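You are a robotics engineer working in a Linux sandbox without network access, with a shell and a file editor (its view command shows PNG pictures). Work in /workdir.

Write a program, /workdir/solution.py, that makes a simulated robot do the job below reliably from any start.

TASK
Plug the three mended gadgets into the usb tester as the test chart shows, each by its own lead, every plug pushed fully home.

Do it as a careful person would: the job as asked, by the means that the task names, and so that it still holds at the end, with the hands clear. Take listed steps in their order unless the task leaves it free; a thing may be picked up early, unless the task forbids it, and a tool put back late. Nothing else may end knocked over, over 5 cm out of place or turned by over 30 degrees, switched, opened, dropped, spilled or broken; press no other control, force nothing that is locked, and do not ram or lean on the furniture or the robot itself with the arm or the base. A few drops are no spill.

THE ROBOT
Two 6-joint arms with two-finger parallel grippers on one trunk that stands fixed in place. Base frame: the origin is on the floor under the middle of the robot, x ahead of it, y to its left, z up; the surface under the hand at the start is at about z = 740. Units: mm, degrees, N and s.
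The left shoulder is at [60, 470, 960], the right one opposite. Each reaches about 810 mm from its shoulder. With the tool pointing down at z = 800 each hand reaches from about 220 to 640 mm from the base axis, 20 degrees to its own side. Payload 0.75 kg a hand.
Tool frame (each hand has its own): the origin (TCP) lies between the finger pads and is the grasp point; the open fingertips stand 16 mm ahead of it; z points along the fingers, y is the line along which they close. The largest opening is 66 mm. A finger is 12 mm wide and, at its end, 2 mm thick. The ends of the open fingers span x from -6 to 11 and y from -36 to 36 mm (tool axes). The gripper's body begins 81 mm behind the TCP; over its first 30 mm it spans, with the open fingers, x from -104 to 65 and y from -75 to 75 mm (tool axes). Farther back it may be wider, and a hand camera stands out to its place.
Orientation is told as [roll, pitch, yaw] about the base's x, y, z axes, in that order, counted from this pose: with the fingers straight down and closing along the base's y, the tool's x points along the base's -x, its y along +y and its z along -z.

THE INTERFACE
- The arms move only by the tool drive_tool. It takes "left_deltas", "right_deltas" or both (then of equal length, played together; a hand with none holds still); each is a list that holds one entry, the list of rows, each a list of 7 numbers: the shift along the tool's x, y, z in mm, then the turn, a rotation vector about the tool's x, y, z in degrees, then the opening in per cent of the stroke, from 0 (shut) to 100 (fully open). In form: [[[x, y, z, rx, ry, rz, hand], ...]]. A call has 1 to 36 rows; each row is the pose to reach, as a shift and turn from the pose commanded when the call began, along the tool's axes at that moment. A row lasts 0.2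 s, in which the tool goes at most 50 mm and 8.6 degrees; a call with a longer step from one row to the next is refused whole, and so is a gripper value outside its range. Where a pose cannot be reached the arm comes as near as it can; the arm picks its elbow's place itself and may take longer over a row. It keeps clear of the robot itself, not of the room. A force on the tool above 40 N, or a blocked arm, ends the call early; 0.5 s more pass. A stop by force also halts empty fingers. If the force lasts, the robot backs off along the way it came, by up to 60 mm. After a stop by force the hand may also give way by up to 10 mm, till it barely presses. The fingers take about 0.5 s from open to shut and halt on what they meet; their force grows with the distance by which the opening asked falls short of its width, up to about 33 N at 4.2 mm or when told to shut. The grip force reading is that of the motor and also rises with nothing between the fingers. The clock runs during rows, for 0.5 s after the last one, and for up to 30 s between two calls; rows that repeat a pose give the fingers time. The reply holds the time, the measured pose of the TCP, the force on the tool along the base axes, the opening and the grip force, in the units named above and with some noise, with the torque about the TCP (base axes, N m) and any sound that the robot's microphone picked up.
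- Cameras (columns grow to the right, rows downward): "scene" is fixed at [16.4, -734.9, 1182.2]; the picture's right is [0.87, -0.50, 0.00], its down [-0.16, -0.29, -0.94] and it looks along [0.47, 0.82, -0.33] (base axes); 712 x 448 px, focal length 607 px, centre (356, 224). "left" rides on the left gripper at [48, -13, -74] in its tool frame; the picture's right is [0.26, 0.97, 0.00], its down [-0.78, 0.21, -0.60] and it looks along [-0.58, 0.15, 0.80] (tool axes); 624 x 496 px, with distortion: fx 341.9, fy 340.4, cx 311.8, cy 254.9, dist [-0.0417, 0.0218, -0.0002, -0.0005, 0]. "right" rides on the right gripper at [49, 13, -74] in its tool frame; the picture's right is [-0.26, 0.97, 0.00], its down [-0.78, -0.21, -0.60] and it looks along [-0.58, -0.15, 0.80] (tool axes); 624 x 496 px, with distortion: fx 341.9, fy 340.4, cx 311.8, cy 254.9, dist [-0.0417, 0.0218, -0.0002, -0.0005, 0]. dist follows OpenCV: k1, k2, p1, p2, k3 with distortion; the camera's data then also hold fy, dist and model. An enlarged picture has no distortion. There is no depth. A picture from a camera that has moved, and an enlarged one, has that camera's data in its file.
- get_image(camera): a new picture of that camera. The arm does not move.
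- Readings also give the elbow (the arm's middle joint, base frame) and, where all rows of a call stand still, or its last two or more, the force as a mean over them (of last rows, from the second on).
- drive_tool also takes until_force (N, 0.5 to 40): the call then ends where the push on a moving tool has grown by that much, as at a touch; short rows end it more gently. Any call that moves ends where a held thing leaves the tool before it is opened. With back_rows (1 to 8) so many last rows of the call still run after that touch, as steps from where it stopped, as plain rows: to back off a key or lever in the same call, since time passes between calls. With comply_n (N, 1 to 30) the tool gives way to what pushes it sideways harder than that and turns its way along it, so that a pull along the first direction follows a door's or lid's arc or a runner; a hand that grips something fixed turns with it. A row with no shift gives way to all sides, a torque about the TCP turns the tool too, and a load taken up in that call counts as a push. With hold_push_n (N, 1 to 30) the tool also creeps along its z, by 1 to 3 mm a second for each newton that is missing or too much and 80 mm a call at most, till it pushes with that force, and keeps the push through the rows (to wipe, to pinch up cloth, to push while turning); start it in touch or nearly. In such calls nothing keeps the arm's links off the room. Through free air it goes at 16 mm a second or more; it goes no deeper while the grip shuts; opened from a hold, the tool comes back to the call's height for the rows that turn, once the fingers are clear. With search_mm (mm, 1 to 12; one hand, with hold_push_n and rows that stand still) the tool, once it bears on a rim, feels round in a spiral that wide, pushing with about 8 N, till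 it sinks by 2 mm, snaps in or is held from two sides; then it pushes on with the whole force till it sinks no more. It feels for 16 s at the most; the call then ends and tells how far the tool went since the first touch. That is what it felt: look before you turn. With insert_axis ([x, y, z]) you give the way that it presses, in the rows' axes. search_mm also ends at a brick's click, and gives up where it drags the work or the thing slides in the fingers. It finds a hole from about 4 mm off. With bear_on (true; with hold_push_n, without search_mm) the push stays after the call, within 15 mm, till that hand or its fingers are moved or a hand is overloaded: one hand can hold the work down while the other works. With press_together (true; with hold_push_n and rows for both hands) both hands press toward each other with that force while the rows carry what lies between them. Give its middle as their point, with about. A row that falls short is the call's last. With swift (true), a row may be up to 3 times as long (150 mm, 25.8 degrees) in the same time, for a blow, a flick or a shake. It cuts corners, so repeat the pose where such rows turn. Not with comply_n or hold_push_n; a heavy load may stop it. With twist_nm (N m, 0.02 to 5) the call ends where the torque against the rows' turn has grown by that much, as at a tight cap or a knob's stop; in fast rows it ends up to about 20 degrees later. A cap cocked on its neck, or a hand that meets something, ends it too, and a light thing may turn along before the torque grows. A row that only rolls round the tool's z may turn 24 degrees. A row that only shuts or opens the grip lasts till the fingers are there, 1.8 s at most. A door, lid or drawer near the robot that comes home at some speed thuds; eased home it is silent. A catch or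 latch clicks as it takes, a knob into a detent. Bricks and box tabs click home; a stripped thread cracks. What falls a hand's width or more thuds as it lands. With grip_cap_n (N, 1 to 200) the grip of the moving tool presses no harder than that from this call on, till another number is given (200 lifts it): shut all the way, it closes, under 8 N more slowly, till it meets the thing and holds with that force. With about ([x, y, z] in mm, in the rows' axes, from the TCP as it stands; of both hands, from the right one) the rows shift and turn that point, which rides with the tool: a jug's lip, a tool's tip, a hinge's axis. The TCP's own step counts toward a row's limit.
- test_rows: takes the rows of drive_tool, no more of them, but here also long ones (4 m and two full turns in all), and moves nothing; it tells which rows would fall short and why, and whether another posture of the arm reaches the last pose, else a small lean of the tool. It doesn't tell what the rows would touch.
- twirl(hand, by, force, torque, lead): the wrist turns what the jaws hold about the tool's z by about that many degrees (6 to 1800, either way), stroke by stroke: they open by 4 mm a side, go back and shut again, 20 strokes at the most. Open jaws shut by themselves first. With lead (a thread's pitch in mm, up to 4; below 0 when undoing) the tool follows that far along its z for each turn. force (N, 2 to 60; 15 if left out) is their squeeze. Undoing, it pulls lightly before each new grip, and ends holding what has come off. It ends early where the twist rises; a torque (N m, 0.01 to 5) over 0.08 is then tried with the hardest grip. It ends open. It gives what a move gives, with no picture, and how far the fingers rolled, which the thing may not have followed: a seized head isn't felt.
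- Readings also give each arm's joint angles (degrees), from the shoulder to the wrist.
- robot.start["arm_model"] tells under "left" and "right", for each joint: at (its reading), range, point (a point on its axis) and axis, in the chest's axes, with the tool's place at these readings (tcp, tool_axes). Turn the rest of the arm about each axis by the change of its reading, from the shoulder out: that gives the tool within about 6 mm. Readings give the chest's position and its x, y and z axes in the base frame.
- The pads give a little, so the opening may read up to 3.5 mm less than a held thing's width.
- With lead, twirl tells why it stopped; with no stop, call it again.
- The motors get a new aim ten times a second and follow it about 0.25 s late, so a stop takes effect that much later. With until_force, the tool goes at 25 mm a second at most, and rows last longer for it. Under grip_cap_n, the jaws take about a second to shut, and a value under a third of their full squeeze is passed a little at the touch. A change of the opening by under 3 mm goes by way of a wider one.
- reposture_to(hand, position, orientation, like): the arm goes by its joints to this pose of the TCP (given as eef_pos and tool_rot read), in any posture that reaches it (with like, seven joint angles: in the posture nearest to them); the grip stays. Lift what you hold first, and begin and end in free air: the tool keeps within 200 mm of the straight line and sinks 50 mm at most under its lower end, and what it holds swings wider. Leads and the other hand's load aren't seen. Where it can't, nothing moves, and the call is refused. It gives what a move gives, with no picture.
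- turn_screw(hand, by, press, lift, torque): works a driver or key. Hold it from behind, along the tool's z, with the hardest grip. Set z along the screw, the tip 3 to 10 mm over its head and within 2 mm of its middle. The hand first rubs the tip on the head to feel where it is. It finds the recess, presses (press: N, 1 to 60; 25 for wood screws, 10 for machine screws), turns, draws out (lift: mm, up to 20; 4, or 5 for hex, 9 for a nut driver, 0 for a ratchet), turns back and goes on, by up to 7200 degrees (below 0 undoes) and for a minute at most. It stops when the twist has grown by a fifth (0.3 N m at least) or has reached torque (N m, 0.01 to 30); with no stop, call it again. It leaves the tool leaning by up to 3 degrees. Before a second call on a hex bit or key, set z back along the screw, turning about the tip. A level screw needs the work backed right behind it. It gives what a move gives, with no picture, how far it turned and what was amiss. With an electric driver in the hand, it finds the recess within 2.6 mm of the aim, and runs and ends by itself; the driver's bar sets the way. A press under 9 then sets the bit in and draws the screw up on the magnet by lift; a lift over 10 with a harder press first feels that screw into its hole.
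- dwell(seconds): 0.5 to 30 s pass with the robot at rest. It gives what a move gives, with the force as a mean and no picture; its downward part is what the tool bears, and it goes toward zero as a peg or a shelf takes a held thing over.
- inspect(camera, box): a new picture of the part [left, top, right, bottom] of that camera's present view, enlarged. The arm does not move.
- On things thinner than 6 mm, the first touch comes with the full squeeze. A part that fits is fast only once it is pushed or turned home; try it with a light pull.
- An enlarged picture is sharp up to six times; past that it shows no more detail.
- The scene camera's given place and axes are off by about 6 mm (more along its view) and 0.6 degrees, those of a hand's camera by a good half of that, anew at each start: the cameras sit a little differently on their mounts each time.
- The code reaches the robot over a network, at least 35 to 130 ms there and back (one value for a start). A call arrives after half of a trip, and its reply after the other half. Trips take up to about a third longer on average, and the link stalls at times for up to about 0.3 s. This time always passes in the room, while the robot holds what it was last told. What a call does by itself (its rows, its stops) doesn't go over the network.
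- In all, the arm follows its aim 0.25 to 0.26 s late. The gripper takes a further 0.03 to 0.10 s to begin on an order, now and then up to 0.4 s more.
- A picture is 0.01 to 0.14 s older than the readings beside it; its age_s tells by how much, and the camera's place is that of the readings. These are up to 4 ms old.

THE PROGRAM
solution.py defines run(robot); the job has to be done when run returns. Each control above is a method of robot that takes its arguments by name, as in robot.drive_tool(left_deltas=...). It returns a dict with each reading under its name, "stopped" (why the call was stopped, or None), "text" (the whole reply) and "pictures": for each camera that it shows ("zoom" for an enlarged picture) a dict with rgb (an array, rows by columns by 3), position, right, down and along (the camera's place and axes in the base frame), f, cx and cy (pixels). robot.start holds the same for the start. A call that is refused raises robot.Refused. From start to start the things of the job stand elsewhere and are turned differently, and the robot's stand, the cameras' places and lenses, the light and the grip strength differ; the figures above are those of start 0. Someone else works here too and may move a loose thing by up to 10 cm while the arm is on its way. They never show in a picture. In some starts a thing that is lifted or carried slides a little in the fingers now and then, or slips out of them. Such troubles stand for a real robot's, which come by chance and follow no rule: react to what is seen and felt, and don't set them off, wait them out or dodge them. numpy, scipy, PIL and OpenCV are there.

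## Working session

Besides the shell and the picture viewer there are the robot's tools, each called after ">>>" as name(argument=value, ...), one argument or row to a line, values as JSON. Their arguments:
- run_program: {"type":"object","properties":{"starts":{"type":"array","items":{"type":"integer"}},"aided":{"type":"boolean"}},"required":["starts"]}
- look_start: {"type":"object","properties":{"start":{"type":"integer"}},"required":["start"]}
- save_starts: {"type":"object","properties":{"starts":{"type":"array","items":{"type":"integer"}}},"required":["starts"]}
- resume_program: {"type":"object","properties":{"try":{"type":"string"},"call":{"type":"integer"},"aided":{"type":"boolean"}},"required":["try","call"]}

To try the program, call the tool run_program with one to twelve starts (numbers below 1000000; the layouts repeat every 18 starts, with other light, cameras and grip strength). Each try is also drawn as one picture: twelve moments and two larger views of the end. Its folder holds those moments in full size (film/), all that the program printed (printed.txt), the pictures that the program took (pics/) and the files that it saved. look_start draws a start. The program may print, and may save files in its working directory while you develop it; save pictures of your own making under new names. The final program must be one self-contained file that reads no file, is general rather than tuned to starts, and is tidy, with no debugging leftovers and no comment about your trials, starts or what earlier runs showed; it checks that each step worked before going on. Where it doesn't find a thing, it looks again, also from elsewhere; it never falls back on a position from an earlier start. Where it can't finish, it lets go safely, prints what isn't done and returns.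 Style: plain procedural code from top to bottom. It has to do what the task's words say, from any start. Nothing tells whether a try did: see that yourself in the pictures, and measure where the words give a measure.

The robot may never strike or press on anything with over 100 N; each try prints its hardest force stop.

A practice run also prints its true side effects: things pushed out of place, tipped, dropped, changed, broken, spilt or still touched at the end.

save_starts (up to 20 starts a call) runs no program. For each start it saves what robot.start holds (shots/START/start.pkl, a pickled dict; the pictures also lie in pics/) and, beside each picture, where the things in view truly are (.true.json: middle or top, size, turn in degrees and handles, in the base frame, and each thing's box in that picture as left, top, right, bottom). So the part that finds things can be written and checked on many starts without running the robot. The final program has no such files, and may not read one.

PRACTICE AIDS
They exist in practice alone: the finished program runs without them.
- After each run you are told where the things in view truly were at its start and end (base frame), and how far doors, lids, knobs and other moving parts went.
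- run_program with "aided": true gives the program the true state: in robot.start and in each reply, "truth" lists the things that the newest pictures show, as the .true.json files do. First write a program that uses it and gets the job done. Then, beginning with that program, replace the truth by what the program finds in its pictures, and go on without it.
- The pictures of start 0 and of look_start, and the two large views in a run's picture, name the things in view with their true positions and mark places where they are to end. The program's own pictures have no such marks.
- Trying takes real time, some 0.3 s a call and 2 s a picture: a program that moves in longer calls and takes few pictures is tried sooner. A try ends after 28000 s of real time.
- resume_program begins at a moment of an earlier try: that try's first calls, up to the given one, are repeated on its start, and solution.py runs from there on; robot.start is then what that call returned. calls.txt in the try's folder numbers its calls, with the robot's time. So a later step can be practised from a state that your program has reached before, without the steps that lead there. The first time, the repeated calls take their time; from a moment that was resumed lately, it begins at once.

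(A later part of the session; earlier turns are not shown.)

View /workdir/v/a.png

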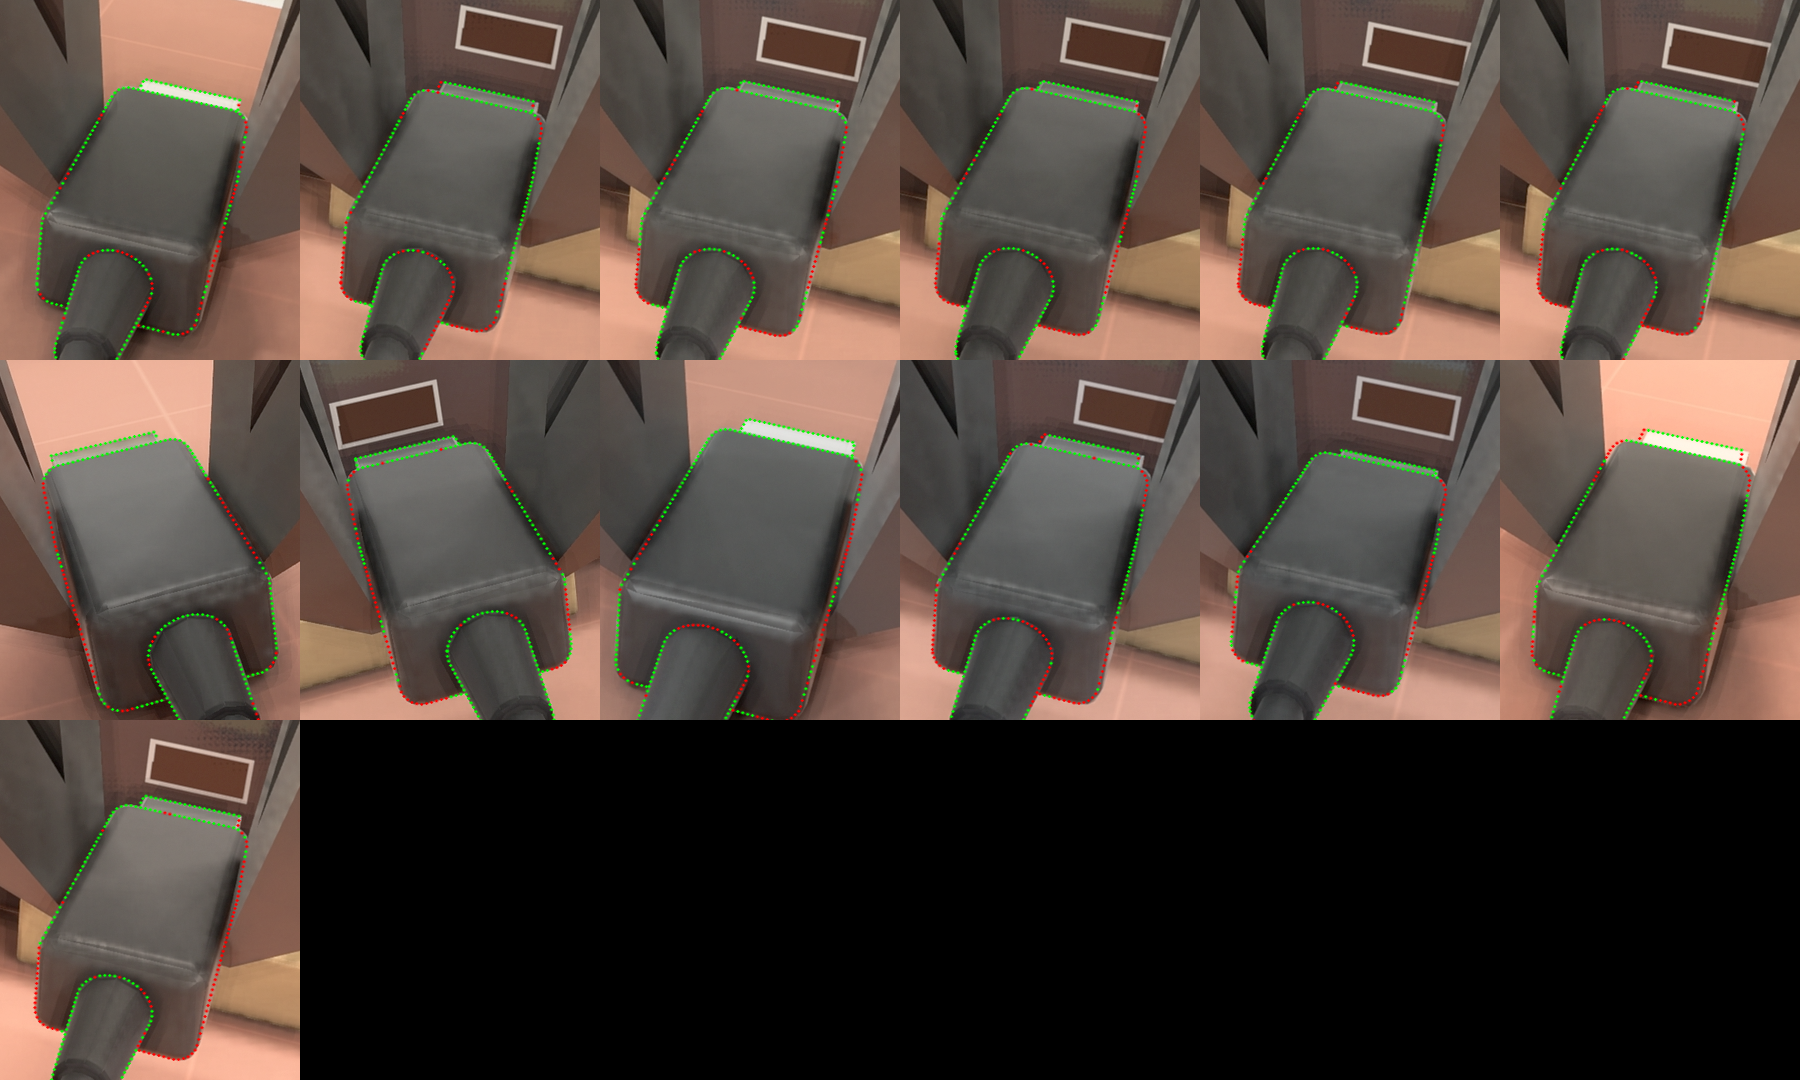

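```bash
cd /workdir && ls && ls runs | tail -20 && wc -l src/*.py && cat build.sh
```

```text
__pycache__
build.sh
dev
pics
runs
shots
solution.py
src
start0
v
002_start1
003_start1
004_start1
004_start14
004_start2
004_start4
005_start1
006_start1
007_start1
007_start14
007_start2
007_start4
008_start1
008_start4
009_start0
009_start14
009_start2
009_start5
   74 src/a_head.py
  314 src/b_vision.py
  129 src/c_arms.py
  222 src/d_look.py
   84 src/e_plan.py
  245 src/f_job.py
 1068 total
#!/bin/bash
# build.sh            -> clean solution.py (lines tagged #DEV removed)
# build.sh files...   -> dev solution.py with those files appended ; dev/core.py is always the clean one
cd /workdir; cat src/[a-z]_*.py | grep -v '#DEV$' > dev/core.py
if [ $# = 0 ]; then cp dev/core.py solution.py; else cat src/[a-z]_*.py "$@" > solution.py; fi
python3 -m py_compile solution.py
```

```bash
cd /workdir && cat src/a_head.py src/b_vision.py
```

```text
"""Plugs the three gadgets into the usb tester.

Lengths are in mm, angles in degrees, poses are 4x4 matrices. The board frame has its origin in the middle of the
work board's top, x toward the devices, y to the left and z up. A plug's frame has x toward its metal tip.
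"""
import cv2
import numpy as np
from numpy.linalg import inv, norm
from scipy.spatial.transform import Rotation

RANDOM = np.random.default_rng(0)
TABLE_Z = 740
HANDS = ('left', 'right')
BOARD, WOOD, DARK, LIGHT, BLUE, ORANGE, OTHER = range(7)
OUTLINE, RIDGE, STEP = range(3)

# Devices: middle y, half width, depth, height, corner radius, material. All their fronts lie in one plane.
DEVICES = {'tester': (62.05, 84.8, 80, 69.5, 2.5, DARK), 'night light': (228.2, 35.1, 70, 45.9, 4, WOOD),
           'zapper': (-104.9, 39, 80, 62, 10, LIGHT), 'battery': (-225.9, 37.4, 80, 51.5, 4, BLUE)}
FRONT, SOCKET_Z = 55, 33.5
# Sockets: device, y, kind of plug.
SOCKETS = {'port A': ('tester', 114.3, 'usb'), 'port B': ('tester', 62.05, 'usb'), 'port C': ('tester', 9.8, 'usb'),
           'night light': ('night light', 228.2, 'small'), 'zapper': ('zapper', -104.9, 'round'),
           'battery': ('battery', -225.9, 'small')}
HOLES = {'usb': (6.6, 2.78), 'small': (4.76, 1.71), 'round': (3.2, 3.2)}
# Plugs: the body's width and height; the metal tip's length, width and height, and its length up to its chamfer.
PLUGS = {'usb': (16, 11, 9, 12, 4.5, 7), 'small': (13, 10, 6, 8.3, 2.5, 5.3), 'round': (12, 12, 10, 5.5, 5.5, 7.6)}
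HALF_BODY, CORNER, SLEEVE = 14, 2.05, (3.57, 2.57, 10)
OPEN, CARRY_Z, LONGEST_REACH, PLAY = 34, 62, 590, 1.25
COLOURS = {'black': DARK, 'orange': ORANGE, 'white': LIGHT}


# ---------------------------------------------------------------- geometry

def pose(rotation=np.eye(3), position=(0, 0, 0)):
    T = np.eye(4)
    T[:3, :3], T[:3, 3] = rotation, position
    return T


def shift(x=0, y=0, z=0):
    return pose(position=(x, y, z))


def turn(roll=0, pitch=0, yaw=0):
    return pose(Rotation.from_euler('xyz', [roll, pitch, yaw], degrees=True).as_matrix())


def twist(d):
    return pose(Rotation.from_rotvec(d[3:], degrees=True).as_matrix(), d[:3])


def untwist(T):
    return np.r_[T[:3, 3], Rotation.from_matrix(T[:3, :3]).as_rotvec(degrees=True)]


def difference(A, B):
    """The shift and the turn that lead from B to A, along the axes that both are given in."""
    return np.r_[A[:3, 3] - B[:3, 3], untwist(A @ inv(B))[3:]]


def apply(T, points):
    return np.asarray(points, float) @ T[:3, :3].T + T[:3, 3]


def unit(a):
    return a / np.maximum(norm(a, axis=-1, keepdims=True), 1e-9)


def heading(T):
    return np.degrees(np.arctan2(T[1, 0], T[0, 0]))


DOWN = turn(pitch=180)


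# ---------------------------------------------------------------- pictures

def make_view(picture):
    """A picture without distortion, with its camera's pose as read and maps of what its pixels may show."""
    rgb, f = picture['rgb'], picture['f']
    centre = np.array([picture['cx'], picture['cy']]) - 0.5
    if 'dist' in picture:
        lens, plain = (np.array([[f, 0, centre[0]], [0, fy, centre[1]], [0, 0, 1]]) for fy in (picture['fy'], f))
        maps = cv2.initUndistortRectifyMap(lens, np.array(picture['dist'], float), None, plain, rgb.shape[1::-1],
                                           cv2.CV_32FC1)
        rgb = cv2.remap(rgb, *maps, cv2.INTER_CUBIC, borderMode=cv2.BORDER_REPLICATE)
    rgb = rgb.astype(np.float32)
    axes = Rotation.from_matrix(np.c_[picture['right'], picture['down'], picture['along']]).as_matrix()
    return {'rgb': rgb, 'f': f, 'centre': centre, 'camera': pose(axes, picture['position']),
            'log': cv2.GaussianBlur(np.log(rgb + 12), (0, 0), 0.7), 'materials': materials(rgb),
            'free': np.ones(rgb.shape[:2], np.float32)}


def project(view, points):
    return view['centre'] + view['f'] * points[..., :2] / np.maximum(points[..., 2:], 1)


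def rays(view, pixels):
    return np.c_[(pixels - view['centre']) / view['f'], np.ones(len(pixels))]


def sample(image, pixels, border=cv2.BORDER_CONSTANT):
    shape = pixels.shape[:-1]
    grid = pixels.astype(np.float32).reshape(-1, shape[-1], 2)
    return cv2.remap(image, grid, None, cv2.INTER_LINEAR, borderMode=border).reshape(shape + image.shape[2:])


def ramp(x, low, high):
    return np.clip((x - low) / (high - low), 0, 1)


def materials(rgb):
    """How well each pixel fits each material. The brown board sets the colour balance and the brightness."""
    soft = cv2.GaussianBlur(rgb, (0, 0), 1)
    log = np.log(soft + 4)
    red, yellow, light = log[..., 0] - log[..., 1], log[..., 1] - log[..., 2], soft.mean(2) / 90
    brown = (red > 0.25) & (red < 0.62) & (yellow > 0) & (yellow < 0.35) & (light > 0.35)
    if brown.sum() > 500:
        red, yellow = red - np.median(red[brown]) + 0.43, yellow - np.median(yellow[brown]) + 0.16
        light = light / np.median(light[brown])

    def near(red0, yellow0, red_spread, yellow_spread):
        return np.exp(-((red - red0) / red_spread) ** 4 - ((yellow - yellow0) / yellow_spread) ** 4)

    lit = ramp(light, 0.35, 0.5)
    board = near(0.43, 0.15, 0.17, 0.17) * lit
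    dark = ramp(light, 1.2, 0.85) * ramp(abs(red), 0.35, 0.25) * ramp(yellow, 0.35, 0.25)
    return np.dstack([board, near(0.24, 0.52, 0.2, 0.25) * lit, dark, near(0, 0.03, 0.17, 0.2) * ramp(light, 0.9, 1.2),
                      ramp(red, -0.2, -0.35), ramp(red, 0.3, 0.42) * ramp(yellow, 0.32, 0.44) * lit,
                      (1 - board) / 2]).astype(np.float32)


# ---------------------------------------------------------------- models
# An edge is a table with a row for each point on it: the point, the step to the next one, two normals, a radius, the
# kind and the material. An OUTLINE is a rounded corner between the faces with those normals and shows where it is
# the silhouette. A RIDGE is a thin light line and a STEP a rise in brightness along the second normal, both in a
# face with the first normal.

def line(start, end, normal, second, kind, material, radius=0, pitch=1.0):
    start, span = np.array(start, float), np.subtract(end, start)
    count = max(2, int(norm(span) / pitch))
    part = (np.arange(count) + 0.5) / count
    return np.c_[start + np.outer(part, span), np.tile(np.r_[span / count, normal, second], (count, 1)),
                 np.interp(part, [0, 1], np.broadcast_to(radius, 2)), np.tile([kind, material], (count, 1))]


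def block(low, high, radius, material, axes=(0, 1, 2), pitch=1.0):
    """The outlines of a rounded block that run along the given axes."""
    core, axis, edges = np.array([np.add(low, radius), np.subtract(high, radius)]), np.eye(3), []
    for k in axes:
        i, j = (k + 1) % 3, (k + 2) % 3
        for a, b in np.ndindex(2, 2):
            corner = core[a, i] * axis[i] + core[b, j] * axis[j]
            edges.append(line(corner + core[0, k] * axis[k], corner + core[1, k] * axis[k], (2 * a - 1) * axis[i],
                              (2 * b - 1) * axis[j], OUTLINE, material, radius, pitch))
    return np.vstack(edges)


def hole_edges(kind):
    """The rim of a socket, in the frame of a plug whose tip touches it."""
    width, height = HOLES[kind]
    if kind == 'round':
        outward = [np.array([0, np.cos(a), np.sin(a)]) for a in np.arange(16) * np.pi / 8]
        sides = [(n * width, np.cross(n, [0.5, 0, 0]), n) for n in outward]
    else:
        sides = [((0, 0, s * height), (0, width - 0.7, 0), (0, 0, s)) for s in (-1, 1)]
        sides += [((0, s * width, 0), (0, 0, height - 0.7), (0, s, 0)) for s in (-1, 1)]
    return np.vstack([line(np.subtract(middle, half), np.add(middle, half), (-1, 0, 0), n, STEP, DARK, pitch=0.3)
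                      for middle, half, n in sides])


def placed(edges, T):
    edges = edges.copy()
    edges[:, :12] = (edges[:, :12].reshape(-1, 4, 3) @ T[:3, :3].T).reshape(-1, 12)
    edges[:, :3] += T[:3, 3]
    return edges


def board_model():
    """The board with its grid, its cleats and its devices: edges and solid blocks."""
    up, blocks = (0, 0, 1), []
    edges = [line((x, -277, 0), (x, 277, 0), up, (1, 0, 0), RIDGE, BOARD, 0.3) for x in np.arange(-3, 4) * 49.6 - 5.9]
    edges += [line((-167, y, 0), (167, y, 0), up, (0, 1, 0), RIDGE, BOARD, 0.3) for y in np.arange(-5, 6) * 49.6 + 5]
    for start, end, (x, y) in (((-167.5, -277, 0), (-167.5, 277, 0), (-0.02, 0)),
                               ((-167.5, 277, 0), (167.5, 277, 0), (0, 0.02)),
                               ((-167.5, -277, 0), (167.5, -277, 0), (0, -0.02))):
        edges.append(line(start, end, (x, y, 1), (x, y, -1), OUTLINE, BOARD))
    for y, half, depth, height, radius, material in DEVICES.values():
        middle = FRONT + depth / 2
        blocks += [((FRONT, y - half, -radius), (FRONT + depth, y + half, height), radius, material),
                   ((FRONT - 8.6, y - 22.1, 0), (FRONT - 1.25, y + 22.1, 12), 1, WOOD),
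                   ((middle - 22, y - half - 8.6, 0), (middle + 22, y - half - 1.25, 12), 1, WOOD),
                   ((middle - 22, y + half + 1.25, 0), (middle + 22, y + half + 8.6, 12), 1, WOOD)]
    edges += [block(*b, axes=(2,) if b[3] == LIGHT else (0, 1, 2)) for b in blocks]
    edges += [placed(hole_edges(kind), shift(FRONT, y, SOCKET_Z)) for _, y, kind in SOCKETS.values()]
    blocks += [((-167.5, -277, -12), (167.5, 277, 0), 0, BOARD), ((55, -145, 90), (135, -65, 105), 0, LIGHT),
               ((66, 204, 50), (114, 252, 105), 0, LIGHT)]
    low, high, _, material = (np.array(column) for column in zip(*blocks))
    return {'edges': np.vstack(edges), 'low': low + 0.5, 'high': high - 0.5, 'material': material}


def plug_model(kind, material):
    """A plug's body, its sleeve and its metal tip: for each the points whose hull it is, and its material."""
    width, height, _, tip_width, tip_height, length = PLUGS[kind]
    around, up = np.meshgrid(np.radians(np.arange(0.1, 360, 10)), np.radians(np.arange(-89.9, 91, 15)))
    ball = np.c_[np.sin(up.ravel()), (np.cos(up) * np.cos(around)).ravel(), (np.cos(up) * np.sin(around)).ravel()]
    ring = np.c_[np.zeros(36), np.cos(around[0]), np.sin(around[0])]
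    body = np.sign(ball) * (np.array([HALF_BODY, width / 2, height / 2]) - CORNER) + CORNER * ball
    sleeve = np.vstack([ring * SLEEVE[0] - [HALF_BODY, 0, 0], ring * SLEEVE[1] - [HALF_BODY + SLEEVE[2], 0, 0]])
    section = (ring if kind == 'round' else np.sign(ring)) * [0, tip_width / 2, tip_height / 2]
    tip = np.vstack([section + [HALF_BODY, 0, 0], section + [HALF_BODY + length, 0, 0]])
    return {'parts': [(sleeve, material), (body, material), (tip, OTHER)]}


def finger_model(hand, gap):
    """The edges of the two fingertips in the tool frame."""
    edges = []
    corners = ([(12.2, 12.5, -10), (7.1, 0.2, 16.4), (-3.3, -0.1, 16.4), (-8.2, 0.9, -10)],
               [(12.3, 11.4, -10), (6.9, 0.3, 16.2), (-3.4, 0.2, 16.2), (-8.2, -0.1, -10)])
    for side, finger in zip((-1, 1) if hand == 'left' else (1, -1), corners):
        outer, near, far, inner = (np.array(finger) + [0, gap / 2, 0]) * [1, side, 1]
        edges += [line(near + (outer - near) * 0.08, outer, (1, 0, -1), (0.3, side, 0.6), STEP, DARK),
                  line(near + (far - near) * 0.2, near + (far - near) * 0.8, (0, -side, 0), (0, 0, 1), STEP, DARK, 0, 0.6),
                  line(far + (inner - far) * 0.08, inner, (0, -side, 0), (-1, 0, 0), STEP, DARK)]
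    return {'edges': np.vstack(edges)}


def finger_mask(view, mount, gap, grow):
    """1 where the fingers don't hide the view."""
    free = np.ones(view['rgb'].shape[:2], np.uint8)
    parts = ([(7, 0, 16), (-3.4, 0, 16), (7, 1, 16), (-3.4, 1, 16), (18, 0, -42), (18, 24, -42), (-17, 0, -55),
              (-17, 20, -55)],
             [(18, 0, -42), (18, 22, -42), (29, 0, -54), (29, 22, -54), (26, 0, -64), (26, 22, -64), (-17, 0, -55),
              (-17, 22, -55)])
    for side in (-1, 1):
        for part in parts:
            pixels = project(view, apply(inv(mount), (np.array(part) + [0, gap / 2, 0]) * [1, side, 1]))
            cv2.fillConvexPoly(free, cv2.convexHull(np.rint(pixels).astype(np.int32)), 0)
    return cv2.erode(free, np.ones((2 * grow + 1, 2 * grow + 1), np.uint8)).astype(np.float32)


WORK = board_model()


# ---------------------------------------------------------------- fitting a model to a picture

def cast(model, eye, directions):
    """How far each ray goes till it meets a block, and that block's number."""
    directions = np.where(abs(directions) < 1e-9, 1e-9, directions)[:, None]
    a, b = (model['low'] - eye) / directions, (model['high'] - eye) / directions
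    near, far = np.minimum(a, b).max(2), np.maximum(a, b).min(2)
    distance = np.where((near < far) & (near > 0), near, np.inf)
    return distance.min(1), distance.argmin(1)


def search(score, spread, count, rounds):
    """The offset with the best score, by drawing offsets again and again round the best ones so far."""
    mean, shape = np.zeros(len(spread)), np.diag(spread)
    for k in range(rounds):
        offsets = mean + RANDOM.standard_normal((count * (4 if k == 0 else 1), len(spread))) @ shape.T
        offsets[0] = mean
        best = offsets[np.argsort(-score(offsets))[:count // 10]]
        step, mean = best.mean(0) - mean, best.mean(0)
        shape = np.linalg.cholesky(1.2 * np.cov(best.T) + np.diag(0.03 * spread) ** 2 + 0.3 * np.outer(step, step))
    return mean


def moved(offsets, points):
    rotations = Rotation.from_rotvec(offsets[:, 3:], degrees=True).as_matrix()
    return points @ rotations.transpose(0, 2, 1) + offsets[:, None, :3]


def visible_edges(view, model, X, spacing):
    """Edge points in view, about spacing pixels apart: the points, their pixels, outward normals there, their rows."""
    edges, eye = model['edges'], inv(X)[:3, 3]
    points, step, first, second = (edges[:, k:k + 3] for k in (0, 3, 6, 9))
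    outline = edges[:, 13] == OUTLINE
    outward = unit(np.cross(step, points - eye))
    outward *= np.where((outward * (second + first * outline[:, None])).sum(1) < 0, -1, 1)[:, None]
    shown = np.where(outline, np.minimum((outward * first).sum(1), (outward * second).sum(1)) >= 0,
                     (unit(eye - points) * first).sum(1) > 0.1)
    points = points + outward * (edges[:, 12] * outline)[:, None]
    pixels = project(view, apply(X, points))
    shown &= (apply(X, points)[:, 2] > 20) & (pixels > 3).all(1) & (pixels + 4 < view['free'].shape[::-1]).all(1)
    rows = np.flatnonzero(shown)
    along = project(view, apply(X, points[rows] + step[rows])) - pixels[rows]
    keep = np.diff(np.cumsum(np.minimum(norm(along, axis=1), spacing)) // spacing, prepend=0) > 0
    if 'low' in model:
        sight = points[rows[keep]] - eye
        keep[keep] = cast(model, eye, unit(sight))[0] > norm(sight, axis=1) - 0.5
    rows, normals = rows[keep], unit(along[keep])[:, ::-1] * [1, -1]
    ahead = project(view, apply(X, points[rows] + outward[rows])) - pixels[rows]
    return points[rows], pixels[rows], normals * np.sign((ahead * normals).sum(1))[:, None], edges[rows, 12:]


def visible_outlines(view, model, X, spacing):
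    """The same for a model made of convex parts, each of which hides those listed after it."""
    found, hulls = [], []
    for corners, material in model['parts']:
        hull = cv2.convexHull(project(view, apply(X, corners)).astype(np.float32), returnPoints=False)[:, 0]
        corners = corners[np.r_[hull, hull[0]]]
        outline = project(view, apply(X, corners))
        way = np.r_[0, np.cumsum(norm(np.diff(outline, axis=0), axis=1))]
        outward, places = unit(np.diff(outline, axis=0))[:, ::-1] * [1, -1], np.arange(0.1, way[-1], spacing)
        points = np.array([np.interp(places, way, column) for column in corners.T]).T
        pixels, normals = project(view, apply(X, points)), outward[np.searchsorted(way, places) - 1]
        shown = (pixels > 3).all(1) & (pixels + 4 < view['free'].shape[::-1]).all(1)
        for other, sides in hulls:
            shown &= ((pixels[:, None] - other) * sides).sum(2).max(1) > 2
        hulls.append((outline[:-1], outward))
        found.append(np.c_[points, pixels, normals, np.tile([0, OUTLINE, material], (len(points), 1))][shown])
    return np.split(np.vstack(found), [3, 5, 7], axis=1)


def saturate(x, half):
    return np.maximum(x, 0) ** 2 / (np.maximum(x, 0) ** 2 + half ** 2)


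def edge_candidates(view, model, X, reach, spacing):
    """For each edge point in view the four places within reach along its normal that look most like it."""
    points, pixels, normals, traits = (visible_outlines if 'parts' in model else visible_edges)(view, model, X, spacing)
    if len(points) < 6:
        return None
    kind, material, row, pad = traits[:, 1:2], traits[:, 2:].astype(int), np.arange(len(points))[:, None], 8
    steps = np.arange(-reach - pad, reach + pad + 1)
    path = pixels[:, None] + steps[:, None] * normals[:, None]
    aside = (normals[:, ::-1] * [1, -1] * np.where(kind == RIDGE, 0.3, 0.12) * spacing)[:, None]
    colour = sum(sample(view['log'], path + k * aside, cv2.BORDER_REPLICATE) for k in range(-2, 3)) / 5
    fits = sample(view['materials'], path)[row, np.arange(len(steps)), material]
    free, light = sample(view['free'], path) > 0.99, colour.mean(2)

    def at(profile, offset):
        return profile[row, np.arange(pad, len(steps) - pad) + offset]

    slope = at(colour, 1) - at(colour, -1)
    side = np.clip(np.rint(traits[:, 0] * view['f'] / apply(X, points)[:, 2] + 1.8), 2, pad).astype(int)[:, None]
    strength = np.select([kind == OUTLINE, kind == RIDGE],
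                         [norm(slope, axis=2), at(light, 0) - (at(light, -side) + at(light, side)) / 2], slope.mean(2))
    ridge = at(light, 0) - np.maximum(at(light, -side), at(light, side))
    on_board = np.minimum(at(fits, -side), at(fits, side)) * np.minimum(at(fits, -pad), at(fits, pad))
    worth = np.select([kind == OUTLINE, kind == RIDGE],
                      [saturate(strength, 0.12) * (0.15 + 0.85 * at(fits, -3)) * (1 - 0.6 * at(fits, 3)),
                       saturate(ridge, 0.008) * (1 - saturate(ridge, 0.15)) * on_board], saturate(strength, 0.1))
    free = at(free, -3) & at(free, 3)
    before, peak, after = strength[:, :-2], strength[:, 1:-1], strength[:, 2:]
    worth = (worth * free)[:, 1:-1] * ((peak > before) & (peak >= after))
    offsets = steps[pad + 1:-pad - 1] + 0.5 * (before - after) / np.minimum(before - 2 * peak + after, -1e-9)
    best = np.argsort(-worth, axis=1)[:, :4]
    worth, offsets = worth[row, best], np.where(worth[row, best] > 0, offsets[row, best], 0)
    use = free[:, reach] | (worth[:, 0] > 0.1)
    return (points[use], pixels[use], normals[use], offsets[use], worth[use]) if use.sum() >= 6 else None


def fit(view, model, guess, spread, pivot=None, reaches=(30, 8, 4), spacing=8, noise=1.5):
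    """Moves a model (its pose in the camera's frame) till its edges lie on the picture's.

    It shifts along and turns about the pivot's axes, by about spread at most. Gives the pose, the share of the edge
    points that were found, their number and the uncertainty that is left.
    """
    spread, pivot = np.array(spread, float), guess if pivot is None else pivot
    result = {'pose': guess, 'share': 0, 'count': 0, 'doubt': spread}
    for reach in reaches:
        X = result['pose']
        found = edge_candidates(view, model, X, reach, spacing)
        if found is None:
            break
        points, pixels, normals, offsets, worth = found
        nudged = apply(pivot, moved(np.eye(6) * 0.01, apply(inv(pivot) @ X, points)))
        slopes = ((project(view, nudged) - pixels) * normals).sum(2).T / 0.01
        so_far, step, width = untwist(inv(pivot) @ X @ inv(guess) @ pivot), np.zeros(6), max(1, reach / 8)

        def score(steps):
            miss = ((steps @ slopes.T)[..., None] - offsets).astype(np.float32) / width
            return (worth / (1 + miss * miss)).max(2).sum(1) - noise * (((steps + so_far) / spread) ** 2).sum(1) / 2

        if reach > 10:
            step = search(score, spread, 200, 8)
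        for tolerance in np.geomspace(width, 0.7, 8):
            miss = offsets - (slopes @ step)[:, None]
            weight = worth * np.exp(-0.5 * (miss / tolerance) ** 2)
            weight /= (weight.sum(1, keepdims=True) + 0.25) * noise ** 2
            certainty = slopes.T @ (slopes * weight.sum(1)[:, None]) + np.diag(spread ** -2)
            step = step + np.linalg.solve(certainty, slopes.T @ (weight * miss).sum(1) - (step + so_far) / spread ** 2)
        hits = (worth * (abs(offsets - (slopes @ step)[:, None]) < 1.3)).max(1)
        result = {'pose': pivot @ twist(step) @ inv(pivot) @ X, 'share': hits.mean(), 'count': hits.sum(),
                  'doubt': np.sqrt(np.diag(inv(certainty))), 'points': points, 'hits': hits}
    return result
```

```bash
cd /workdir && cat src/c_arms.py src/d_look.py
```

```text
# ---------------------------------------------------------------- arms

JOINTS, WRIST = [0, 1, 3, 4, 5, 6], 200
# How far a joint stays behind its command: the middle and the half width of its friction.
SAG, FRICTION = np.array([0, -0.5, 0.35, 0, 0, 0]), np.array([0.2, 0.8, 0.5, 0.2, 0.1, 0.25])
ARMS, WORLD = {}, {}


class Trouble(Exception):
    """A step didn't work."""


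def forward(hand, angles):
    """The tool's pose at these joint angles, and how it changes with each of them."""
    arm, T, axes = ARMS[hand], np.eye(4), []
    for point, axis, angle in zip(arm['points'], arm['axes'], angles - arm['zero']):
        axes.append((apply(T, point), T[:3, :3] @ axis))
        rotation = Rotation.from_rotvec(axis * angle, degrees=True).as_matrix()
        T = T @ pose(rotation, point - rotation @ point)
    T = T @ arm['tool']
    return T, np.array([np.r_[np.radians(np.cross(axis, T[:3, 3] - point)), axis] for point, axis in axes]).T


def inverse(hand, goal, angles, steps=40, damping=0.02):
    """The joint angles for a pose, from those given on. They come as near as the joints' ranges allow."""
    weight = np.array([1, 1, 1, 4, 4, 4])
    for _ in range(steps):
        T, slopes = forward(hand, angles)
        slopes = slopes * weight[:, None]
        step = np.linalg.solve(slopes.T @ slopes + damping * np.eye(6), slopes.T @ (difference(goal, T) * weight))
        before, angles = angles, np.clip(angles + step / max(1, abs(step).max() / 20), *ARMS[hand]['range'])
        if abs(angles - before).max() < 0.002:
            break
    return angles


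def read_pose(reading, hand):
    return pose(position=reading[hand + '_eef_pos']) @ turn(*reading[hand + '_tool_rot']) @ DOWN


def take_reading(reading):
    for hand, arm in ARMS.items():
        arm['angles'] = inverse(hand, read_pose(reading, hand), np.array(reading[hand + '_joint angles'])[JOINTS])
        arm['gap'] = reading[hand + '_finger_gap']


def set_up_arms(start):
    chest = pose(np.array(start['chest axes']).T, start['chest position'])
    for hand in HANDS:
        model = start['arm_model'][hand]
        tool = pose(Rotation.from_matrix(np.array(model['tool_axes']).T).as_matrix(), model['tcp'])
        mount = inv(read_pose(start, hand)) @ make_view(start['pictures'][hand])['camera']
        ARMS[hand] = {'points': apply(chest, model['point'])[JOINTS], 'zero': np.array(model['at'])[JOINTS],
                      'axes': unit(np.array(model['axis'])[JOINTS] @ chest[:3, :3].T), 'tool': chest @ tool,
                      'range': np.array(model['range'])[JOINTS].T, 'command': read_pose(start, hand), 'opening': 66,
                      'offset': np.zeros(6), 'seen': False, 'calibrated': False,
                      'mount': mount, 'given mount': mount}
    take_reading(start)


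def where(hand):
    """The tool's pose in the board frame: the readings, corrected by what the hand's camera last saw."""
    return inv(WORLD['board']) @ forward(hand, ARMS[hand]['angles'] + ARMS[hand]['offset'])[0]


def angles_for(hand, goal, near):
    """What the joints have to read for the tool to be at this pose in the board frame."""
    arm = ARMS[hand]
    return inverse(hand, WORLD['board'] @ goal, near + arm['offset']) - arm['offset']


def wrist_distance(hand, goal):
    return norm(apply(WORLD['board'] @ goal, [0, 0, -WRIST]) - ARMS[hand]['points'][1])


def drive(robot, hand, commands, opening=None, speed=35, rest=0):
    """Commands the tool through these poses (base frame) in straight lines. Gives the last reading."""
    arm, path = ARMS[hand], [ARMS[hand]['command']]
    arm['opening'] = arm['opening'] if opening is None else opening
    for goal in commands:
        begin = path[-1]
        way = untwist(inv(begin) @ goal)
        count = int(max(norm(way[:3]) / speed, norm(way[3:]) / min(8, speed / 3))) + 1
        path += [begin @ twist(way * (k + 1) / count) for k in range(count)]
    path = path[1:] + [path[-1]] * rest
    for first in range(0, len(path), 36):
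        part = path[first:first + 36]
        rows = [untwist(inv(arm['command']) @ T).tolist() + [min(100.0, arm['opening'] / 0.66)] for T in part]
        reading = robot.drive_tool(**{hand + '_deltas': [rows]})
        take_reading(reading)
        WORLD['sounds'] += str(reading.get('heard', ''))
        arm['command'] = read_pose(reading, hand) if reading['stopped'] else part[-1]
        if reading['stopped']:
            raise Trouble(f"the {hand} arm was {reading['stopped']}")
    return reading


def move(robot, hand, goals, opening=None, speed=35, rest=0):
    """Moves the tool through these poses (board frame), commanding each joint beyond its goal by its friction."""
    arm, commands = ARMS[hand], []
    angles = arm['angles']
    for goal in goals:
        before, angles = angles, angles_for(hand, goal, angles)
        ahead = SAG + FRICTION * np.clip((angles - before) / 0.2, -1, 1)
        commands += [forward(hand, before + ahead)[0], forward(hand, angles + ahead)[0]]
    reading = drive(robot, hand, commands, opening, speed, rest)
    miss = difference(where(hand), goals[-1])
    if norm(miss[:3]) > 15 or norm(miss[3:]) > 5:
        note('MISS', hand, miss)  #DEV
        arm['command'] = forward(hand, arm['angles'] + ahead)[0]
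    return reading


def approach(robot, hand, goal, run_up, bias, speed):
    """Moves to a pose from run_up away, aiming off by a bias. Coming the same way, the joints stick the same way."""
    aim = goal.copy()
    aim[:3, :3], aim[:3, 3] = twist(bias)[:3, :3] @ goal[:3, :3], goal[:3, 3] + bias[:3]
    return move(robot, hand, [shift(*run_up) @ aim, aim], speed=speed, rest=3)


def grip(robot, hand, opening):
    return drive(robot, hand, [], opening, rest=4)


def relax(robot, hand):
    """Takes the load off an arm that presses on something."""
    drive(robot, hand, [forward(hand, ARMS[hand]['angles'] + SAG)[0]], speed=6, rest=1)


# ---------------------------------------------------------------- finding the board

def on_plane(view, camera, pixels, height):
    """Where these pixels' rays meet a level plane, for a camera with this pose."""
    directions = rays(view, pixels) @ camera[:3, :3].T
    return camera[:3, 3] + directions * (height - camera[2, 3]) / np.minimum(directions[:, 2:], -1e-3)


def match_colours(view, X, spread, pivot):
    """Moves the board (its pose in the camera's frame) in the pivot's axes till its parts lie on their colours."""
    size, camera = np.array(view['free'].shape[::-1]), inv(X)
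    pixels = RANDOM.uniform(-80, size + 80, (4000, 2))
    directions = rays(view, pixels) @ camera[:3, :3].T
    distance, hit = cast(WORK, camera[:3, 3], directions)
    solid = np.isfinite(distance)
    points, material = on_plane(view, camera, pixels, -12), np.where(solid, WORK['material'][hit], OTHER)
    points[solid] = camera[:3, 3] + directions[solid] * distance[solid, None]
    near = solid | ((abs(points[:, 0] + 55) < 175) & (abs(points[:, 1]) < 340))
    points, material = apply(inv(pivot) @ X, points[near]), material[near]
    weight = (np.bincount(material, minlength=7)[material] + 30.0) ** -0.5
    maps = view['materials'] - 0.4
    maps[..., OTHER] = 2 * view['materials'][..., OTHER] - 0.4
    maps = np.pad(cv2.GaussianBlur(maps * view['free'][..., None], (0, 0), 4), ((1, 1), (1, 1), (0, 0)))

    def score(offsets):
        spots = np.clip(np.rint(project(view, apply(pivot, moved(offsets, points)))).astype(int) + 1, 0, size + 1)
        return maps[spots[..., 1], spots[..., 0], material] @ weight / weight.sum() \
            - 0.002 * ((offsets / spread) ** 2).sum(1)

    return pivot @ twist(search(score, np.array(spread, float), 200, 9)) @ inv(pivot) @ X


def board_in_scene(view):
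    """The board's pose in the base frame as the scene camera shows it, or None."""
    pixels = np.argwhere(view['materials'][..., BOARD] > 0.7)[:, ::-1]
    points = on_plane(view, view['camera'], pixels, TABLE_Z + 12)
    points = points[(abs(points[:, 0] - 450) < 350) & (abs(points[:, 1]) < 600)]
    if len(points) < 500:
        return None
    guess, best = inv(view['camera']) @ pose(position=np.median(points, 0) + [60, 0, 0]), {'count': -1}
    for attempt in range(4):
        X = match_colours(view, guess, [50, 70, 3, 0.3, 0.3, 4 + 4 * attempt], guess)
        X = match_colours(view, X, [15, 15, 3, 0.3, 0.3, 2], X)
        found = fit(view, WORK, X, [10, 10, 5, 0.6, 0.6, 1.5], reaches=(16, 8, 4), spacing=5)
        best = max(best, found, key=lambda f: f['count'])
        if best['share'] > 0.3:
            break
    view['fit'] = best
    T = view['camera'] @ best['pose']
    return pose(position=[*T[:2, 3], TABLE_Z + 12]) @ turn(yaw=heading(T)) if best['share'] > 0.15 else None


def hand_view(hand, picture):
    arm, view = ARMS[hand], make_view(picture)
    view['free'] = finger_mask(view, arm['mount'], arm['gap'], 8 if arm['calibrated'] else 25)
    arm['angles'] = inverse(hand, view['camera'] @ inv(arm['given mount']), arm['angles'])
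    return view


def locate_hand(hand, view, doubt=1):
    """Fits the board to a hand camera's view and corrects that arm's readings by it. Tells whether it fitted."""
    arm = ARMS[hand]
    guess, wrist = inv(where(hand) @ arm['mount']), inv(arm['mount']) @ shift(z=-WRIST)
    spread, best = np.array([2, 2, 2, 0.8, 0.8, 0.8]), {'count': -1, 'share': 0}
    if arm['seen']:
        best = fit(view, WORK, guess, spread * 1.5, wrist, (32, 12, 4))
    for attempt in range(5):
        if best['share'] > 0.42 and (attempt > 1 or arm['seen']):
            break
        X = guess if attempt % 2 else match_colours(view, guess, spread * [6, 6, 4, 3, 3, 3] * doubt, wrist)
        best = max(best, fit(view, WORK, X, spread * 3, wrist, (60, 24, 8, 4)), key=lambda f: f['count'])
    view['fit'] = best
    if best['share'] < 0.28:
        return False
    view['board'] = best['pose']
    true = WORLD['board'] @ inv(best['pose']) @ inv(arm['mount'])
    arm['offset'] = inverse(hand, true, arm['angles'] + arm['offset'], steps=4, damping=1) - arm['angles']
    arm['seen'] = True
    return True


def find_board(robot, picture=None):
    """Finds the board with the scene camera. Tells whether it lies elsewhere than known so far."""
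    found = board_in_scene(make_view(picture or robot.get_image(camera='scene')['pictures']['scene']))
    if found is None or 'board' in WORLD and norm(difference(found, WORLD['board']) * [1, 1, 1, 5, 5, 5]) < 20:
        return False
    WORLD['board'] = found
    return True


def look(robot, hand):
    """A view from the hand's camera with the board's pose in it."""
    for doubt in (1, 3, 1):
        view = hand_view(hand, robot.get_image(camera=hand)['pictures'][hand])
        if locate_hand(hand, view, doubt):
            note('  look', hand, round(view['fit']['share'], 2), round(view['fit']['count']), ARMS[hand]['offset'])  #DEV
            return view
        note('  LOOK FAILED', hand, view['fit']['share'])  #DEV
        if doubt > 1 and not find_board(robot):
            break
    raise Trouble(f"the {hand} camera doesn't make out the board")


def look_closely(robot, hand, view, points):
    """An enlarged view of the part of a hand camera's view round these points (board frame)."""
    arm, size = ARMS[hand], np.array(view['free'].shape[::-1])
    pixels = project(view, apply(view['board'], points))
    half = size / 2 * np.clip(((np.ptp(pixels, axis=0) + 40) / size).max(), 1 / 3, 1)
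    middle = np.clip((pixels.min(0) + pixels.max(0)) / 2, half, size - half)
    box = np.r_[middle - half, middle + half].astype(int).tolist()
    close = make_view(robot.inspect(camera=hand, box=box)['pictures']['zoom'])
    before = where(hand)
    arm['angles'] = inverse(hand, close['camera'] @ inv(arm['given mount']), arm['angles'])
    close['board'] = inv(where(hand) @ inv(before) @ inv(view['board']))
    return close


def calibrate_mount(hand, view):
    """Finds where the camera sits on the hand from the open fingertips, if they stand out clearly."""
    arm, whole = ARMS[hand], dict(view, free=np.ones_like(view['free']))
    found = max((fit(whole, finger_model(hand, arm['gap']), inv(arm['given mount']), [3, 3, 3, 0.02, 0.02, 0.02],
                     reaches=(40, 12, 4), spacing=3) for _ in range(3)), key=lambda f: f['count'])
    view['fingers'] = found
    if found['share'] > 0.72:
        arm['mount'], arm['calibrated'] = inv(found['pose']), True
        view['free'] = finger_mask(view, arm['mount'], arm['gap'], 8)
        locate_hand(hand, view)


# ---------------------------------------------------------------- finding the plugs

def colour_map(view, colour):
    """How well each pixel fits a lead's colour; 0 on the fingers and on the devices."""
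    clear = view['free'].copy()
    for low, high, material in zip(WORK['low'], WORK['high'], WORK['material']):
        corners = apply(view['board'], [np.where(k, high + 1.5, low - 1.5) for k in np.ndindex(2, 2, 2)])
        if material not in (BOARD, WOOD) and corners[:, 2].min() > 5:
            cv2.fillConvexPoly(clear, cv2.convexHull(np.rint(project(view, corners)).astype(np.int32)), 0)
    return view['materials'][..., COLOURS[colour]] * clear


def shape_scores(view, colours, kind, poses):
    """For plugs with these poses (board frame): how well the colour fills body and lead and ends beside them."""
    width, height, tip = PLUGS[kind][:3]
    y, z = width / 2, height / 2 - 1
    body = [(a, b, c) for a in (-12, -4, 4, 12) for b in (1.5 - y, 0, y - 1.5) for c in (-z, z)]
    lead = [(a, 0, -1) for a in (-17, -21, -25, -29, -33)]
    side = [(-19, 6.5), (-10, y + 1.7), (-3, y + 1.7), (3, y + 1.7), (10, y + 1.7), (16.5, y - 0.5), (tip + 18, 2)]
    beside = [(a, s * b, c) for c in (-z, z) for s in (-1, 1) for a, b in side]
    points = np.array(body + lead + beside) @ poses[:, :3, :3].transpose(0, 2, 1) + poses[:, None, :3, 3]
    inside, behind, outside = np.split(sample(colours, project(view, apply(view['board'], points))),
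                                       [len(body), len(body) + len(lead)], axis=1)
    outside = outside.reshape(len(poses), 2, 2, len(side)).min(1).mean(2).max(1)
    return 0.75 * inside.mean(1) + 0.25 * behind.mean(1) - 0.75 * outside


def best_plug(view, colour, colours, kind, poses):
    """Of plugs with these poses the one that the view shows best, fitted to its edges: a score and the pose."""
    scores = shape_scores(view, colours, kind, poses)
    if scores.max() < 0.3:
        return 0, None
    found = fit(view, plug_model(kind, COLOURS[colour]), view['board'] @ poses[scores.argmax()], [3, 2, 0.3, 0.7, 0.7, 6],
                reaches=(14, 4), spacing=3)
    P = inv(view['board']) @ found['pose']
    return (shape_scores(view, colours, kind, P[None])[0] + found['share']) / 2, P


def lying(kind, x, y, yaw):
    return shift(x, y, PLUGS[kind][1] / 2) @ turn(yaw=yaw)


def around(P, distances, angles):
    return np.array([P @ shift(x, y) for x in distances for y in distances])[:, None] @ [turn(yaw=a) for a in angles]


def plugs_in_view(view, colour, kinds):
    """The plugs of this colour that lie in the view: for each a score, its kind and its pose, the best first."""
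    colours = colour_map(view, colour)
    x, y = np.mgrid[-175:52, -280:281]
    ground = apply(view['board'], np.dstack([x, y, np.full(x.shape, 5.5)]))
    mask = (sample(colours, project(view, ground)) > 0.45) & (ground[..., 2] > 20) & (norm(ground, axis=2) < 420)
    mask = cv2.morphologyEx(mask.astype(np.uint8), cv2.MORPH_CLOSE, np.ones((3, 3)))
    wide = cv2.morphologyEx(mask, cv2.MORPH_OPEN, cv2.getStructuringElement(cv2.MORPH_ELLIPSE, (33, 33)))
    mask[(cv2.dilate(wide, np.ones((7, 7))) > 0) | (x < -168) | (abs(y) > 277)] = 0
    thickness = cv2.GaussianBlur(cv2.distanceTransform(np.pad(mask, 1), cv2.DIST_L2, 5)[1:-1, 1:-1], (0, 0), 1.5)
    found = []
    for _ in range(10):
        spot = np.unravel_index(thickness.argmax(), thickness.shape)
        if thickness[spot] < 3:
            break
        thickness[np.hypot(x - x[spot], y - y[spot]) < 16] = 0
        for kind in kinds:
            poses = around(lying(kind, x[spot], y[spot], 0), range(-6, 7, 3), range(0, 360, 10)).reshape(-1, 4, 4)
            score, P = best_plug(view, colour, colours, kind, poses)
            if score > 0.45:
                found.append((score, kind, P))
    found.sort(key=lambda plug: -plug[0])
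    return [plug for k, plug in enumerate(found) if all(norm(plug[2][:2, 3] - P[:2, 3]) > 16 for _, _, P in found[:k])]


def held_plug(view, close, hand, colour, kind, held):
    """The pose of the plug between the fingers in the tool frame, from its last known one; None if it isn't there."""
    camera, wide = inv(ARMS[hand]['mount']), [4, 0.8, 4, 0.5, 8, 0.7]
    whole, model = dict(view, free=np.ones_like(view['free'])), plug_model(kind, OTHER)
    rough = fit(whole, plug_model(kind, COLOURS[colour]), camera @ held, wide, reaches=(40, 12, 4), spacing=3)['pose']
    tries = [(camera @ held, [1.5, 0.6, 1.5, 0.5, 3, 0.7], 30), (camera @ held, wide, 70), (rough, [2, 0.6, 2, 0.5, 4, 0.7], 40)]
    found = max((fit(close, model, X, spread, reaches=(reach, 14, 5), spacing=5) for X, spread, reach in tries),
                key=lambda f: f['count'])
    close['held'] = found
    return inv(camera) @ found['pose'] if found['share'] > 0.17 else None


def socket_in_view(close, socket):
    """The pose of a socket's mouth (board frame). Its device has some play between the cleats."""
    mouth, hole = seat(socket) @ shift(HALF_BODY), {'edges': hole_edges(SOCKETS[socket][2])}
    found = max((fit(close, hole, close['board'] @ mouth, [1.2, 1.2, 0.2, 0.1, 0.1, 0.1], reaches=(reach, 12, 4), spacing=3)
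                 for reach in (20, 40)), key=lambda f: f['count'])
    close['hole'] = found
    seen = inv(close['board']) @ found['pose']
    return shift(*seen[:3, 3]) if found['share'] > 0.45 else mouth
```

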